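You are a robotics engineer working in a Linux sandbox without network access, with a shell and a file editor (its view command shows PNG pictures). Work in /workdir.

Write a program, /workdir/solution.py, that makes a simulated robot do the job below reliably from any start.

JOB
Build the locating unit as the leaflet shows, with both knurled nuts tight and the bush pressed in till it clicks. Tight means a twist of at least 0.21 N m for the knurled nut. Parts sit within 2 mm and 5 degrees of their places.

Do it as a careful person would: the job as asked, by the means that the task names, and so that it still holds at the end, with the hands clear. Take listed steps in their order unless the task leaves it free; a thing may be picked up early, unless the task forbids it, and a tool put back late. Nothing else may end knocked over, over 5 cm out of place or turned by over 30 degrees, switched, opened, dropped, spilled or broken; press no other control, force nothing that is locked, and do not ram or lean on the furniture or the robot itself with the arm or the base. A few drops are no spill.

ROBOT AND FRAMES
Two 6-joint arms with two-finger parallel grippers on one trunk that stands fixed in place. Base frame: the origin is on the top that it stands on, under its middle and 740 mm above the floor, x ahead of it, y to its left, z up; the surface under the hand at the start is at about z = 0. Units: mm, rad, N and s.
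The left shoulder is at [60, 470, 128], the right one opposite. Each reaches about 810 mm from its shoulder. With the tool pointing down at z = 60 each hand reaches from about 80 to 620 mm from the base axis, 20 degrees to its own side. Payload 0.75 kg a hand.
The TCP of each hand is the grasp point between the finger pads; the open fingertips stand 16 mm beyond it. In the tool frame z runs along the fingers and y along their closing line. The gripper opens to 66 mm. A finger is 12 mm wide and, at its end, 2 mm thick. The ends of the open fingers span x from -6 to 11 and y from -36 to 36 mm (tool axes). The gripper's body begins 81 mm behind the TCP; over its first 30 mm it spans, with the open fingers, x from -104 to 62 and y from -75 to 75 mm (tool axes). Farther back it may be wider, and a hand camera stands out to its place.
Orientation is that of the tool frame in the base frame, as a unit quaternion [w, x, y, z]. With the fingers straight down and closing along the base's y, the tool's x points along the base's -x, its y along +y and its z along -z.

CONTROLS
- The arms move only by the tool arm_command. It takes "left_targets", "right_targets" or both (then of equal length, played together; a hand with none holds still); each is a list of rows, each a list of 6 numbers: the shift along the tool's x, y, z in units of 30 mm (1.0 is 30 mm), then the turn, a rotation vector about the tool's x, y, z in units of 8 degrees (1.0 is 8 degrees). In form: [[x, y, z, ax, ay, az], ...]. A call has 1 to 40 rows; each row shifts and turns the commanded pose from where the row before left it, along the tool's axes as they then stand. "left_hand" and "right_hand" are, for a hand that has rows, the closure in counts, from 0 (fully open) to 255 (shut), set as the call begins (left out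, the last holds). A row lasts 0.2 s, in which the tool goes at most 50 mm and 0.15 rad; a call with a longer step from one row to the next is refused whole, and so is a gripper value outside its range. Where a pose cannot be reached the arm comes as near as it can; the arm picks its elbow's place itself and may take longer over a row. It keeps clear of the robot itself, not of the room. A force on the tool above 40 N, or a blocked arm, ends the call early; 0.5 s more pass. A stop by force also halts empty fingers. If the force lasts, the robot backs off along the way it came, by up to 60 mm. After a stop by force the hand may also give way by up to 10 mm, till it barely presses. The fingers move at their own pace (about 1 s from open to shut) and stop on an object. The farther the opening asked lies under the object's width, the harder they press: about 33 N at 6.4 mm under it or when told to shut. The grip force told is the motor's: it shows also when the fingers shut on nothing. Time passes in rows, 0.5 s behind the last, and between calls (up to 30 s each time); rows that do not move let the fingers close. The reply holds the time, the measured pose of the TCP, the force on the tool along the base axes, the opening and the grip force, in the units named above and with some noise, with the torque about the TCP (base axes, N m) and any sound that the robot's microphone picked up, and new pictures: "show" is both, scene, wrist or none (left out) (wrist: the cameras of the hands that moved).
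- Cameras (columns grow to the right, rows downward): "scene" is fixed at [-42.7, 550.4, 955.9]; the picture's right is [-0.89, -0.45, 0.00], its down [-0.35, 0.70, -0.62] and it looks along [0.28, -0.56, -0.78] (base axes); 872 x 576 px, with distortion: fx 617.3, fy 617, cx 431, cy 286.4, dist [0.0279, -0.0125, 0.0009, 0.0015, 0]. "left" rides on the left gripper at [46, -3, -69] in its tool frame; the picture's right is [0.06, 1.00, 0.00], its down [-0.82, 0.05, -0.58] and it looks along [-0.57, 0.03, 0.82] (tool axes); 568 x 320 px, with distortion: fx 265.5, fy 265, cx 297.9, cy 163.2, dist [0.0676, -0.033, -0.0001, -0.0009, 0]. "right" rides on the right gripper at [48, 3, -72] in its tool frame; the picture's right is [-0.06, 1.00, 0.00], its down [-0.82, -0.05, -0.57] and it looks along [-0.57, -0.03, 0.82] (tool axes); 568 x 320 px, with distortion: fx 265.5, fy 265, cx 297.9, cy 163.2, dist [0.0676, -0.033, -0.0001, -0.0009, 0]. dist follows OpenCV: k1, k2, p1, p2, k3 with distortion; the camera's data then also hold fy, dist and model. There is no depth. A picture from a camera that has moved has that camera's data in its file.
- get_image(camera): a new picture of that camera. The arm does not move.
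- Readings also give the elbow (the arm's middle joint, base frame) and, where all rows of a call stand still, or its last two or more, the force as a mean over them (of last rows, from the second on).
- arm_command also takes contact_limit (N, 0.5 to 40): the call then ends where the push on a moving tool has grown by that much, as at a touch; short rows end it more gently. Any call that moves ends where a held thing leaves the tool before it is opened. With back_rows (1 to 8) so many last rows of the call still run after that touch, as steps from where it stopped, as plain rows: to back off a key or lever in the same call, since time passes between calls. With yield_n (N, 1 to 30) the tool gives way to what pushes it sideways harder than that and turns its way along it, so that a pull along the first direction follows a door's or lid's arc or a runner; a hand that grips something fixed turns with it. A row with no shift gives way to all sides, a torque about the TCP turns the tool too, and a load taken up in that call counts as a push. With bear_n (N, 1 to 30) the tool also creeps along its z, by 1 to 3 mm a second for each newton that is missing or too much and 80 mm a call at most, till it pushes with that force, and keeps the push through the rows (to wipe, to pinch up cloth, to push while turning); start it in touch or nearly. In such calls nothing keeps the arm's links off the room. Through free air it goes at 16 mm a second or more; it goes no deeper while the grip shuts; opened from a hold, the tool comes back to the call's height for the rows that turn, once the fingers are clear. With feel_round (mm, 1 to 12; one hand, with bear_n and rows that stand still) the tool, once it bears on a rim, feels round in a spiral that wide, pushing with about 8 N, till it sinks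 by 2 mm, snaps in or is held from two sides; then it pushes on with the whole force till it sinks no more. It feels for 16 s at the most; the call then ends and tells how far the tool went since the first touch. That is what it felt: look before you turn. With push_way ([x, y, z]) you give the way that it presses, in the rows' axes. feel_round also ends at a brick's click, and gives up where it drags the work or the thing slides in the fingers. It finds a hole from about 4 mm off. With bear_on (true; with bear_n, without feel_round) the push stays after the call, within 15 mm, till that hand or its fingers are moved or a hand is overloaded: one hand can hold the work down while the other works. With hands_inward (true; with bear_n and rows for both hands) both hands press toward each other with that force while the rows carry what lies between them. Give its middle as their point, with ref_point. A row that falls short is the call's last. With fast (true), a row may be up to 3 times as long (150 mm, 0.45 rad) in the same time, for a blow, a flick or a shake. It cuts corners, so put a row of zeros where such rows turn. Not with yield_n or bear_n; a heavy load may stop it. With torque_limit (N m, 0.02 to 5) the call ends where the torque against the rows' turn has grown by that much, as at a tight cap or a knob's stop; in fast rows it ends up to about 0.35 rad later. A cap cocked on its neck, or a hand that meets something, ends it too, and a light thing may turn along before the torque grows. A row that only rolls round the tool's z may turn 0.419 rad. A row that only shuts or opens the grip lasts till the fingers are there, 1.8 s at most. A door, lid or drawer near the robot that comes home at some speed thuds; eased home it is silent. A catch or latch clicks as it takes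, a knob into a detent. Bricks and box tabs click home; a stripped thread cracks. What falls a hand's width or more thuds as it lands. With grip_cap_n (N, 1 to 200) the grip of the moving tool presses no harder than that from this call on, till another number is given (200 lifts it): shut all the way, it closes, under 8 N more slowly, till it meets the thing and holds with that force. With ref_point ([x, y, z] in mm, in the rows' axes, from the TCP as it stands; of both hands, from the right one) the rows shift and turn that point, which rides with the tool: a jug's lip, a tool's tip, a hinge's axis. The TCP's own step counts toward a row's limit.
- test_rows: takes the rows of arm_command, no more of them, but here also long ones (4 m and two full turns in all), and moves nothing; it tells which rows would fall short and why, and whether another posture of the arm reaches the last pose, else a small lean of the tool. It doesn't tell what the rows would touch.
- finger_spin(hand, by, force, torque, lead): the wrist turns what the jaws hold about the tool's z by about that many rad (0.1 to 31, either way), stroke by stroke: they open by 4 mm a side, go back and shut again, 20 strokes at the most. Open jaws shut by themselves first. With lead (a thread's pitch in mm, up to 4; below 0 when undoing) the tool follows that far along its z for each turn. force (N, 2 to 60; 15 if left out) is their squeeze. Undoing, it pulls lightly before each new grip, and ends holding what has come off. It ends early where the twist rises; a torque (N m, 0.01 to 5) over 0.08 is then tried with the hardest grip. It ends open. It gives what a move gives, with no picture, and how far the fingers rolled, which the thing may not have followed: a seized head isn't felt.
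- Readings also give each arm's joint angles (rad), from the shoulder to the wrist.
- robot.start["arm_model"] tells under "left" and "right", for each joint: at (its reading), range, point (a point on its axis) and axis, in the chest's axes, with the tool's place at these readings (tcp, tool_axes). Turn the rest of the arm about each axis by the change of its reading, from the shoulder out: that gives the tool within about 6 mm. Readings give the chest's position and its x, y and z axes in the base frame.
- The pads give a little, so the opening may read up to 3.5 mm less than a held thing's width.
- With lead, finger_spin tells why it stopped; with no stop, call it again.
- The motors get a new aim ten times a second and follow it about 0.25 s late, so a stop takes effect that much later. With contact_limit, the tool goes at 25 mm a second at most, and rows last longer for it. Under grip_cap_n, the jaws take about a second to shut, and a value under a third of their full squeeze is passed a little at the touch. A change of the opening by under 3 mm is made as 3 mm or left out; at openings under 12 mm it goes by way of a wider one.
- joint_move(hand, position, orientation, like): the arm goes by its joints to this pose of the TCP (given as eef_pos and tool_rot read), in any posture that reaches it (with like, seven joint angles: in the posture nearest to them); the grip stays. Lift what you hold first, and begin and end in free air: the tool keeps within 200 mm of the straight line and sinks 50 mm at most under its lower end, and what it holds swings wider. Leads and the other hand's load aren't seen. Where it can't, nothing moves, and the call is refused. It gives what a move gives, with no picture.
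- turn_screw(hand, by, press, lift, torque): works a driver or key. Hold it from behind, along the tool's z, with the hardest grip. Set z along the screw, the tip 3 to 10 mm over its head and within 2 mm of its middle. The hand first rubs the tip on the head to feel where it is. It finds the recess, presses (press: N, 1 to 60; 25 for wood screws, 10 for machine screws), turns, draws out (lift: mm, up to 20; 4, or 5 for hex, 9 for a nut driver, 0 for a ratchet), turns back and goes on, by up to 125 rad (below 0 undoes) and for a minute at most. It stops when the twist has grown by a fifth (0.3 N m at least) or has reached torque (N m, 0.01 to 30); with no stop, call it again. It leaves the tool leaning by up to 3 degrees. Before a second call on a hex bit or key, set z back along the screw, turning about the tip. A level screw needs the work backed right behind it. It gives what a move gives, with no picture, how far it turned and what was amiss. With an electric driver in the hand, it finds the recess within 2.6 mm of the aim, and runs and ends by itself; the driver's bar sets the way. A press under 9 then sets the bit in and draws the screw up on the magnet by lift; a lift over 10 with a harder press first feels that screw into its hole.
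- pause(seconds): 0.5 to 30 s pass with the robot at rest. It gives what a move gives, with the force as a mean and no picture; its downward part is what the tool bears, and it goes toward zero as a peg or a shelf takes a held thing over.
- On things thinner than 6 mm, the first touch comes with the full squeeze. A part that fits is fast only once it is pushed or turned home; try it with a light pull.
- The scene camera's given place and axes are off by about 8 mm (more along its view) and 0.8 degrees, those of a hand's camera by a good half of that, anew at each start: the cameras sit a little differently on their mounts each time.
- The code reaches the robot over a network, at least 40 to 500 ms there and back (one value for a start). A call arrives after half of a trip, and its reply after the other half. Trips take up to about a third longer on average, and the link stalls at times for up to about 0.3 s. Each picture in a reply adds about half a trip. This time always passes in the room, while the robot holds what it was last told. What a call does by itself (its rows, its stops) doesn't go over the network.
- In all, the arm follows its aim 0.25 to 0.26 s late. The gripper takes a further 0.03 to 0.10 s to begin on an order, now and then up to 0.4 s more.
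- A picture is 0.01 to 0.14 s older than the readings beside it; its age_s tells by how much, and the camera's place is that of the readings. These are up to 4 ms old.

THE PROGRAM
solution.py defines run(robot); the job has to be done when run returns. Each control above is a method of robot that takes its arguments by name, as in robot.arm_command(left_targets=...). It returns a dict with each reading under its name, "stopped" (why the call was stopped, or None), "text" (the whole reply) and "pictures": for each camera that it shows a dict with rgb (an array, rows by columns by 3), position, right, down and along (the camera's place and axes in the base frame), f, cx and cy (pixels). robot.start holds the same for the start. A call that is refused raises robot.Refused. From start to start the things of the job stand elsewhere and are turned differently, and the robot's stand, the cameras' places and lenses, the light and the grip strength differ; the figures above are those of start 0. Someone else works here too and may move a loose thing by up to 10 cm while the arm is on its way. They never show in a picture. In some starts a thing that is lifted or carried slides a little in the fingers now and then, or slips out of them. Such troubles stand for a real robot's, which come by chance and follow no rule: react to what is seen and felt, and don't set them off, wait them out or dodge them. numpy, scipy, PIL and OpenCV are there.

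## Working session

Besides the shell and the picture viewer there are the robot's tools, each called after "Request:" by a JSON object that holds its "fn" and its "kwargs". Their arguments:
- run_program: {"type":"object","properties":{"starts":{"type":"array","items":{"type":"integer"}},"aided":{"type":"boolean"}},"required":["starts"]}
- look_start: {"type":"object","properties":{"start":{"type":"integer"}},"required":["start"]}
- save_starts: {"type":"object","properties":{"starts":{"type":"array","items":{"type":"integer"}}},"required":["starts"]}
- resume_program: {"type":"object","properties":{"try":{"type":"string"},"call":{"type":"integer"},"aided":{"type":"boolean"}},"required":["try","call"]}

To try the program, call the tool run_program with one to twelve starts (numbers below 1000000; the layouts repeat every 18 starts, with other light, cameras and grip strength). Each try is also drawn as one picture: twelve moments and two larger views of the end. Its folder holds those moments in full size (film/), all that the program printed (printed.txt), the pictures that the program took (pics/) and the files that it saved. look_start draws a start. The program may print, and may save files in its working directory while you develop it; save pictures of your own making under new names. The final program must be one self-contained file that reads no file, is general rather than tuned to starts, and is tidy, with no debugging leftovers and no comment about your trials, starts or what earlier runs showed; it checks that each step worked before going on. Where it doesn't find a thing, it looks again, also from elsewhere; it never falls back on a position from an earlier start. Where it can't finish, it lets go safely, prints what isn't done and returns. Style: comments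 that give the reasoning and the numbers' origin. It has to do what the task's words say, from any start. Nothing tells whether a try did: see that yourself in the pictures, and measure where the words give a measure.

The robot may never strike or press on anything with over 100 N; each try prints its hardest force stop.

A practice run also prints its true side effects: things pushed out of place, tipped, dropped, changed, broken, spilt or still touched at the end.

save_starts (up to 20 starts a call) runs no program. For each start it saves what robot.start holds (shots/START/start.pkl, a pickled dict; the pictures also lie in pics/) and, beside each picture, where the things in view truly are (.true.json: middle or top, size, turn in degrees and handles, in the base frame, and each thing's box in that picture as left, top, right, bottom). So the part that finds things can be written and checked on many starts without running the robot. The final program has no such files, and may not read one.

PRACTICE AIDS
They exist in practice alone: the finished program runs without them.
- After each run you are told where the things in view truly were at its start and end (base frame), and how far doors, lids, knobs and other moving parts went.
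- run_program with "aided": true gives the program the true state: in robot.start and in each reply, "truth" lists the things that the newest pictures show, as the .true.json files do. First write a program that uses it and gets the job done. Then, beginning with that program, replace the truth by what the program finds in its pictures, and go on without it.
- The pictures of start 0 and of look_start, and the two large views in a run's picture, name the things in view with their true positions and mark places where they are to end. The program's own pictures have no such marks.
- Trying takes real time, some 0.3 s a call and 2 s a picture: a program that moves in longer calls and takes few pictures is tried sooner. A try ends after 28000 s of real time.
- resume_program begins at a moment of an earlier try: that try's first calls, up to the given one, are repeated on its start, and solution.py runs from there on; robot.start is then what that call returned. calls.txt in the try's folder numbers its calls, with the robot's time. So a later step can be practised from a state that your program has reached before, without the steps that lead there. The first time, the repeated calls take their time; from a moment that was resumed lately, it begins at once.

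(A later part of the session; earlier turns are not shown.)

Request:
{"fn": "run_program", "kwargs": {"starts": [105,106,107,108,109,110]}}

```text
start 105: the program ran to its end; ended at 1887 s after 637 calls; force stops 0; side effects: none; picture: runs/031_start105/film.png
truly, at the start (base frame, mm): riser block middle [219.0, 96.0, 15.0], turned -165.0 degrees; blue shim middle [496.0, 458.0, 23.0], turned -82.0 degrees; red shim middle [347.0, 437.0, 22.0], turned -82.0 degrees; pin retainer middle [234.0, 250.0, 7.0], turned -77.0 degrees; dowel middle [386.0, -145.0, 38.0], turned 80.0 degrees; thick washer middle [355.0, -327.0, 36.0], turned 80.0 degrees; dowel middle [376.0, -204.0, 38.0], turned 80.0 degrees; thick washer middle [281.0, -315.0, 36.0], turned 80.0 degrees; rest ring middle [622.0, -138.0, 6.0], turned 96.0 degrees; bullet nose pin middle [166.0, -9.0, 37.0], turned -4.0 degrees; knurled nut middle [314.0, -123.0, 32.0], turned 80.0 degrees; knurled nut middle [303.0, -187.0, 32.0], turned 80.0 degrees; pin bush middle [292.0, -251.0, 31.0], turned 80.0 degrees; parts board middle [333.0, -222.0, 19.0], turned -100.0 degrees; leaflet middle [538.0, 154.0, 133.0], turned -88.0 degrees; green shim middle [422.0, 447.0, 22.0], turned -82.0 degrees
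truly, at the end (base frame, mm): riser block middle [340.0, 50.0, 39.0], turned 90.0 degrees; blue shim middle [340.0, 50.0, 57.0], turned 90.0 degrees; red shim middle [340.0, 50.0, 60.0], turned -90.0 degrees; pin retainer middle [341.0, 50.0, 69.0], turned -90.0 degrees; dowel middle [340.0, 24.0, 37.0], turned -56.0 degrees; thick washer middle [340.0, 2.0, 78.0], turned -173.0 degrees; dowel middle [340.0, 76.0, 37.0], turned 124.0 degrees; thick washer middle [340.0, 98.0, 78.0], turned -48.0 degrees; rest ring middle [340.0, 50.0, 86.0], turned 175.0 degrees; bullet nose pin middle [341.0, 49.0, 102.0], turned 9.0 degrees; knurled nut middle [340.0, 98.0, 90.0], turned -43.0 degrees; knurled nut middle [340.0, 2.0, 90.0], turned -56.0 degrees; green shim middle [421.0, 447.0, 22.0], turned -82.0 degrees; shim rest middle [421.0, 447.0, 10.0], turned -82.0 degrees
bush: it has swung round in the fingers
bush: it is not where it was
bush: it does not go in
bush: it does not go in
bush: the left arm was stopped: stopped in row 8 (left hand): the held thing left the tool; the commanded pose is now the measured one
The locating unit is built.

start 106: the program ran to its end; ended at 1447 s after 534 calls; force stops 0; side effects: none; picture: runs/031_start106/film.png
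truly, at the start (base frame, mm): riser block middle [176.0, 230.0, 15.0], turned -149.0 degrees; blue shim middle [441.0, 451.0, 23.0], turned -106.0 degrees; red shim middle [297.0, 494.0, 22.0], turned -106.0 degrees; pin retainer middle [392.0, 148.0, 7.0], turned -74.0 degrees; dowel middle [312.0, -105.0, 38.0], turned 82.0 degrees; thick washer middle [287.0, -288.0, 36.0], turned 82.0 degrees; dowel middle [304.0, -164.0, 38.0], turned 82.0 degrees; thick washer middle [213.0, -278.0, 36.0], turned 82.0 degrees; rest ring middle [220.0, -408.0, 6.0], turned 168.0 degrees; bullet nose pin middle [248.0, -10.0, 37.0], turned 156.0 degrees; knurled nut middle [239.0, -84.0, 32.0], turned 82.0 degrees; knurled nut middle [230.0, -149.0, 32.0], turned 82.0 degrees; pin bush middle [222.0, -213.0, 31.0], turned 82.0 degrees; parts board middle [261.0, -183.0, 19.0], turned -98.0 degrees; leaflet middle [571.0, 62.0, 133.0], turned -96.0 degrees; folding rule middle [640.0, -350.0, 17.0], turned -84.0 degrees
truly, at the end (base frame, mm): riser block middle [290.0, 100.0, 39.0], turned 90.0 degrees; blue shim middle [290.0, 100.0, 57.0], turned 90.0 degrees; red shim middle [290.0, 100.0, 60.0], turned 90.0 degrees; pin retainer middle [290.0, 100.0, 69.0], turned -90.0 degrees; dowel middle [290.0, 126.0, 37.0], turned 113.0 degrees; dowel middle [290.0, 74.0, 37.0], turned -57.0 degrees; thick washer middle [290.0, 52.0, 78.0], turned -74.0 degrees; rest ring middle [290.0, 100.0, 86.0], turned 54.0 degrees; bullet nose pin middle [290.0, 100.0, 102.0], turned 176.0 degrees; knurled nut middle [290.0, 148.0, 90.0], turned 171.0 degrees; knurled nut middle [290.0, 52.0, 90.0], turned 122.0 degrees; green shim middle [369.0, 472.0, 22.0], turned -106.0 degrees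; shim rest middle [369.0, 472.0, 10.0], turned -106.0 degrees
blue shim: the left arm was stopped: stopped in row 10 (left hand): the held thing left the tool; the commanded pose is now the measured one
The locating unit is built.

start 107: the program ran to its end; ended at 1266 s after 461 calls; force stops 0; side effects: none; picture: runs/031_start107/film.png
truly, at the start (base frame, mm): riser block middle [328.0, 253.0, 15.0], turned 108.0 degrees; blue shim middle [369.0, 438.0, 23.0], turned -77.0 degrees; red shim middle [223.0, 404.0, 22.0], turned -77.0 degrees; pin retainer middle [468.0, 87.0, 7.0], turned -51.0 degrees; dowel middle [458.0, -157.0, 38.0], turned 91.0 degrees; thick washer middle [462.0, -342.0, 36.0], turned 91.0 degrees; dowel middle [459.0, -217.0, 38.0], turned 91.0 degrees; thick washer middle [387.0, -343.0, 36.0], turned 91.0 degrees; rest ring middle [197.0, -46.0, 6.0], turned 1.0 degrees; bullet nose pin middle [165.0, -96.0, 37.0], turned -43.0 degrees; knurled nut middle [383.0, -148.0, 32.0], turned 91.0 degrees; knurled nut middle [384.0, -213.0, 32.0], turned 91.0 degrees; pin bush middle [385.0, -278.0, 31.0], turned 91.0 degrees; parts board middle [420.0, -243.0, 19.0], turned -89.0 degrees; leaflet middle [646.0, 33.0, 133.0], turned -93.0 degrees; green shim middle [296.0, 421.0, 22.0], turned -77.0 degrees
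truly, at the end (base frame, mm): riser block middle [340.0, 50.0, 39.0], turned 90.0 degrees; blue shim middle [340.0, 50.0, 57.0], turned -90.0 degrees; red shim middle [340.0, 50.0, 60.0], turned -90.0 degrees; pin retainer middle [340.0, 49.0, 69.0], turned -90.0 degrees; dowel middle [340.0, 24.0, 37.0], turned -35.0 degrees; thick washer middle [340.0, 2.0, 78.0], turned -99.0 degrees; dowel middle [340.0, 76.0, 37.0], turned 141.0 degrees; thick washer middle [340.0, 98.0, 78.0], turned -69.0 degrees; rest ring middle [341.0, 50.0, 86.0], turned 32.0 degrees; bullet nose pin middle [340.0, 49.0, 102.0], turned -131.0 degrees; knurled nut middle [340.0, 98.0, 90.0], turned -20.0 degrees; knurled nut middle [340.0, 2.0, 90.0], turned -37.0 degrees; pin bush middle [340.0, 49.0, 72.0], turned -40.0 degrees; green shim middle [296.0, 421.0, 22.0], turned -77.0 degrees; shim rest middle [296.0, 421.0, 10.0], turned -77.0 degrees
The locating unit is built.

start 108: the program ran to its end; ended at 1208 s after 435 calls; force stops 0; side effects: none; picture: runs/031_start108/film.png
truly, at the start (base frame, mm): riser block middle [175.0, -102.0, 15.0], turned 165.0 degrees; blue shim middle [306.0, 351.0, 23.0], turned -60.0 degrees; red shim middle [177.0, 276.0, 22.0], turned -60.0 degrees; pin retainer middle [317.0, 150.0, 7.0], turned -163.0 degrees; dowel middle [442.0, -228.0, 38.0], turned 101.0 degrees; thick washer middle [477.0, -409.0, 36.0], turned 101.0 degrees; dowel middle [454.0, -287.0, 38.0], turned 101.0 degrees; thick washer middle [404.0, -424.0, 36.0], turned 101.0 degrees; rest ring middle [205.0, -12.0, 6.0], turned 122.0 degrees; bullet nose pin middle [317.0, -226.0, 37.0], turned 113.0 degrees; knurled nut middle [367.0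, -232.0, 32.0], turned 101.0 degrees; knurled nut middle [379.0, -296.0, 32.0], turned 101.0 degrees; pin bush middle [391.0, -360.0, 31.0], turned 101.0 degrees; parts board middle [419.0, -319.0, 19.0], turned -79.0 degrees; green shim middle [242.0, 313.0, 22.0], turned -60.0 degrees; shim rest middle [242.0, 313.0, 10.0], turned -60.0 degrees
truly, at the end (base frame, mm): riser block middle [340.0, -50.0, 39.0], turned -90.0 degrees; blue shim middle [340.0, -50.0, 57.0], turned 90.0 degrees; red shim middle [340.0, -50.0, 60.0], turned 90.0 degrees; pin retainer middle [340.0, -50.0, 69.0], turned -90.0 degrees; dowel middle [340.0, -76.0, 37.0], turned -9.0 degrees; thick washer middle [340.0, -2.0, 78.0], turned 11.0 degrees; dowel middle [340.0, -24.0, 37.0], turned 163.0 degrees; thick washer middle [340.0, -98.0, 78.0], turned 152.0 degrees; rest ring middle [340.0, -50.0, 86.0], turned 102.0 degrees; bullet nose pin middle [340.0, -50.0, 102.0], turned 124.0 degrees; knurled nut middle [340.0, -2.0, 90.0], turned -23.0 degrees; knurled nut middle [340.0, -98.0, 90.0], turned -28.0 degrees; green shim middle [242.0, 313.0, 22.0], turned -60.0 degrees; shim rest middle [242.0, 313.0, 10.0], turned -60.0 degrees; parts board middle [419.0, -319.0, 19.0], turned -79.0 degrees
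red shim: the left arm was stopped: stopped in row 24 (left hand): the held thing left the tool; the commanded pose is now the measured one
bush: it has not gone down
The locating unit is built.

start 109: the program ran to its end; ended at 1265 s after 529 calls; force stops 0; side effects: none; picture: runs/031_start109/film.png
truly, at the start (base frame, mm): riser block middle [91.0, 143.0, 15.0], turned 129.0 degrees; blue shim middle [355.0, 496.0, 23.0], turned -79.0 degrees; red shim middle [207.0, 468.0, 22.0], turned -79.0 degrees; pin retainer middle [328.0, 305.0, 7.0], turned 101.0 degrees; dowel middle [406.0, -72.0, 38.0], turned 92.0 degrees; thick washer middle [412.0, -257.0, 36.0], turned 92.0 degrees; dowel middle [408.0, -132.0, 38.0], turned 92.0 degrees; thick washer middle [337.0, -260.0, 36.0], turned 92.0 degrees; rest ring middle [449.0, -369.0, 6.0], turned 89.0 degrees; bullet nose pin middle [121.0, 33.0, 37.0], turned -101.0 degrees; knurled nut middle [331.0, -65.0, 32.0], turned 92.0 degrees; knurled nut middle [333.0, -130.0, 32.0], turned 92.0 degrees; pin bush middle [335.0, -195.0, 31.0], turned 92.0 degrees; parts board middle [369.0, -159.0, 19.0], turned -88.0 degrees; green shim middle [281.0, 482.0, 22.0], turned -79.0 degrees; leaflet middle [646.0, 146.0, 133.0], turned -95.0 degrees
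truly, at the end (base frame, mm): riser block middle [340.0, 100.0, 39.0], turned -90.0 degrees; blue shim middle [340.0, 100.0, 57.0], turned -90.0 degrees; red shim middle [340.0, 100.0, 60.0], turned 90.0 degrees; pin retainer middle [341.0, 100.0, 69.0], turned 90.0 degrees; dowel middle [340.0, 126.0, 37.0], turned -124.0 degrees; thick washer middle [340.0, 52.0, 78.0], turned -26.0 degrees; dowel middle [340.0, 74.0, 37.0], turned 11.0 degrees; thick washer middle [340.0, 148.0, 78.0], turned -21.0 degrees; rest ring middle [340.0, 100.0, 86.0], turned -12.0 degrees; bullet nose pin middle [341.0, 99.0, 102.0], turned 2.0 degrees; knurled nut middle [340.0, 148.0, 90.0], turned -21.0 degrees; knurled nut middle [340.0, 52.0, 90.0], turned -17.0 degrees; green shim middle [281.0, 482.0, 22.0], turned -79.0 degrees; shim rest middle [281.0, 482.0, 10.0], turned -79.0 degrees
The locating unit is built.

start 110: the program ran to its end; ended at 1406 s after 506 calls; force stops 0; side effects: none; picture: runs/031_start110/film.png
truly, at the start (base frame, mm): riser block middle [413.0, 294.0, 15.0], turned -118.0 degrees; blue shim middle [403.0, 509.0, 23.0], turned -65.0 degrees; red shim middle [267.0, 446.0, 22.0], turned -65.0 degrees; pin retainer middle [146.0, 116.0, 7.0], turned 77.0 degrees; dowel middle [204.0, -102.0, 38.0], turned 121.0 degrees; thick washer middle [299.0, -261.0, 36.0], turned 121.0 degrees; dowel middle [235.0, -154.0, 38.0], turned 121.0 degrees; thick washer middle [235.0, -299.0, 36.0], turned 121.0 degrees; rest ring middle [409.0, -359.0, 6.0], turned 103.0 degrees; bullet nose pin middle [456.0, 108.0, 37.0], turned -69.0 degrees; knurled nut middle [134.0, -133.0, 32.0], turned 121.0 degrees; knurled nut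 middle [168.0, -188.0, 32.0], turned 121.0 degrees; pin bush middle [201.0, -244.0, 31.0], turned 121.0 degrees; parts board middle [213.0, -196.0, 19.0], turned -59.0 degrees; leaflet middle [599.0, 164.0, 133.0], turned -95.0 degrees; green shim middle [335.0, 477.0, 22.0], turned -65.0 degrees
truly, at the end (base frame, mm): riser block middle [290.0, 100.0, 39.0], turned -90.0 degrees; blue shim middle [290.0, 100.0, 57.0], turned -90.0 degrees; red shim middle [290.0, 100.0, 60.0], turned -90.0 degrees; pin retainer middle [290.0, 100.0, 69.0], turned -90.0 degrees; dowel middle [290.0, 126.0, 37.0], turned -34.0 degrees; thick washer middle [290.0, 52.0, 78.0], turned -7.0 degrees; dowel middle [290.0, 74.0, 37.0], turned -34.0 degrees; rest ring middle [290.0, 100.0, 86.0], turned -10.0 degrees; bullet nose pin middle [290.0, 100.0, 102.0], turned -90.0 degrees; knurled nut middle [290.0, 52.0, 90.0], turned -19.0 degrees; knurled nut middle [290.0, 148.0, 90.0], turned -24.0 degrees; green shim middle [335.0, 477.0, 22.0], turned -65.0 degrees; shim rest middle [335.0, 477.0, 10.0], turned -65.0 degrees
nut: it is not where it was
The locating unit is built.
```

```bash
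cd /workdir; for d in runs/030_start93 runs/031_start110; do cmp solution.py $d/solution.py && echo "same as $d"; done; grep -c "dbg" solution.py; grep -n "open(\|^import\|^from" solution.py; for s in $(seq 93 104); do echo "$s: $(tr '\n' '|' < runs/030_start$s/printed.txt | sed 's/the \(left\|right\) arm was stopped: stopped in row [0-9]* ([a-z ]*): //g; s/; the commanded pose is now the measured one//g')"; done; for s in $(seq 105 110); do echo "$s: $(tr '\n' '|' < runs/031_start$s/printed.txt | sed 's/the \(left\|right\) arm was stopped: stopped in row [0-9]* ([a-z ]*): //g; s/; the commanded pose is now the measured one//g')"; done; python - <<'E'
import cv2,numpy as np,glob
T=[]
for s in range(105,111):
    im=cv2.imread(sorted(glob.glob(f'/workdir/runs/031_start{s}/film/*.png'))[-1]); cv2.putText(im,str(s),(4,24),0,.8,(0,255,255),2); T.append(im)
cv2.imwrite('tmp/end6.png',np.vstack([np.hstack(T[i:i+2]) for i in (0,2,4)]))
E
```

```text
same as runs/030_start93
same as runs/031_start110
0
10:import copy
11:import itertools
12:from contextlib import suppress
13:from functools import cached_property
15:import cv2
16:import numpy as np
93: The locating unit is built.|
94: The locating unit is built.|
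95: pin: it does not go in|The locating unit is built.|
96: nut: the held thing left the tool|The locating unit is built.|
97: The locating unit is built.|
98: nut: the held thing left the tool|The locating unit is built.|
99: red shim: the held thing left the tool|ring: it is not where it was|The locating unit is built.|
100: nut: it is not where it was|pin: it is not where it was|The locating unit is built.|
101: red shim: the held thing left the tool|red shim: it has not gone down|The locating unit is built.|
102: The locating unit is built.|
103: nut: it is not where it was|The locating unit is built.|
104: The locating unit is built.|
105: bush: it has swung round in the fingers|bush: it is not where it was|bush: it does not go in|bush: it does not go in|bush: the held thing left the tool|The locating unit is built.|
106: blue shim: the held thing left the tool|The locating unit is built.|
107: The locating unit is built.|
108: red shim: the held thing left the tool|bush: it has not gone down|The locating unit is built.|
109: The locating unit is built.|
110: nut: it is not where it was|The locating unit is built.|
```

View /workdir/tmp/end6.png

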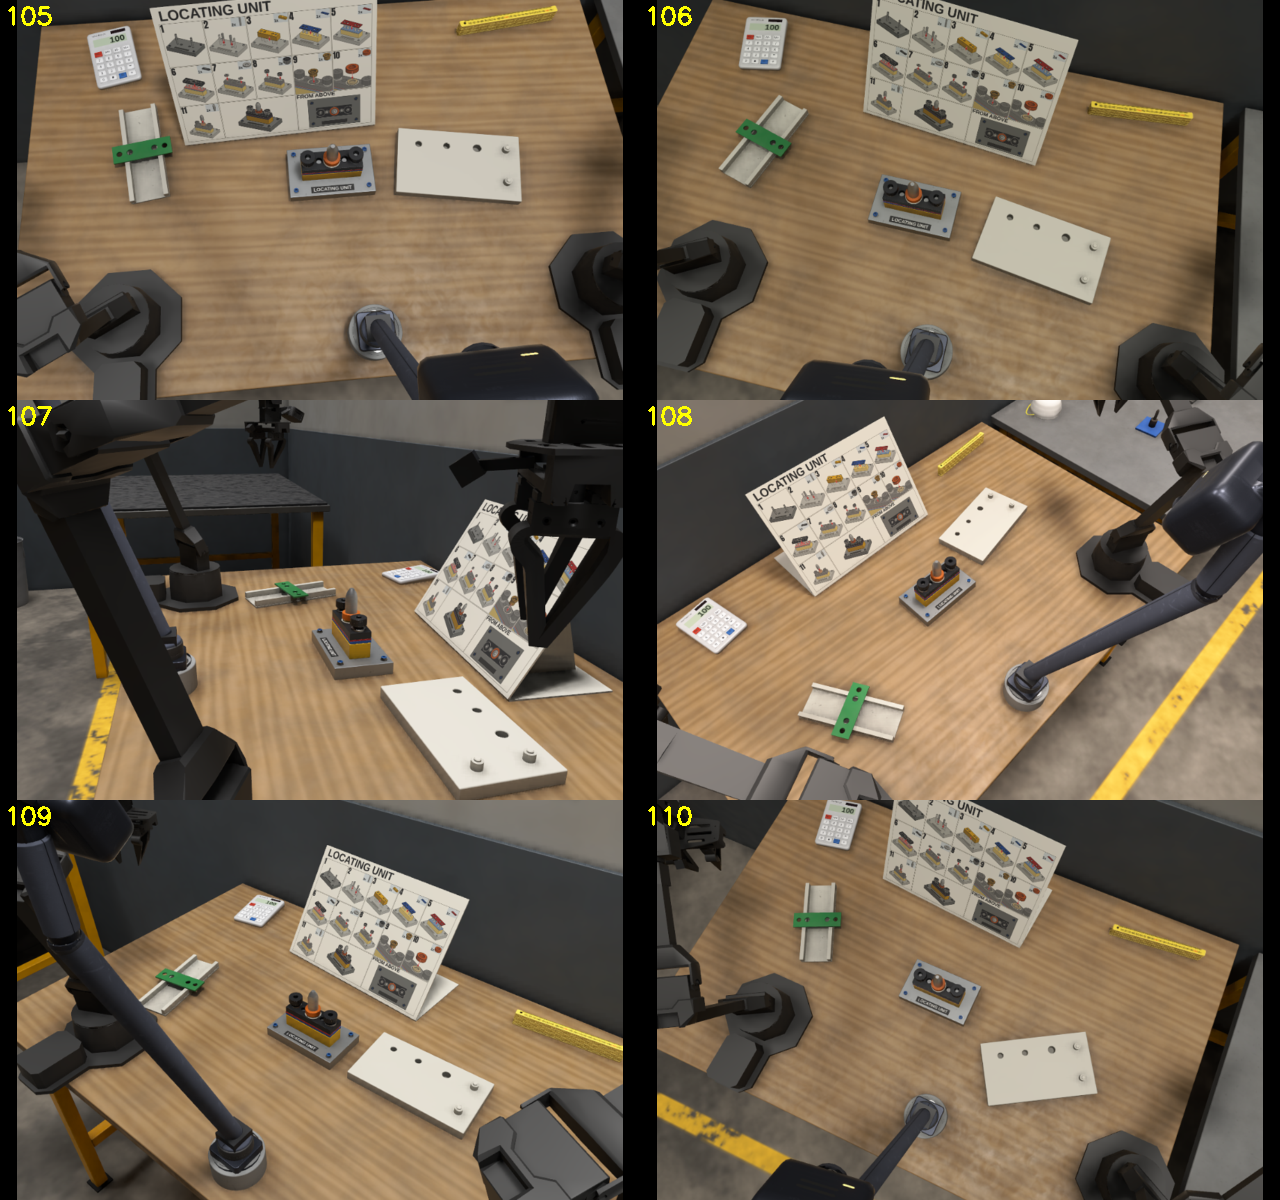

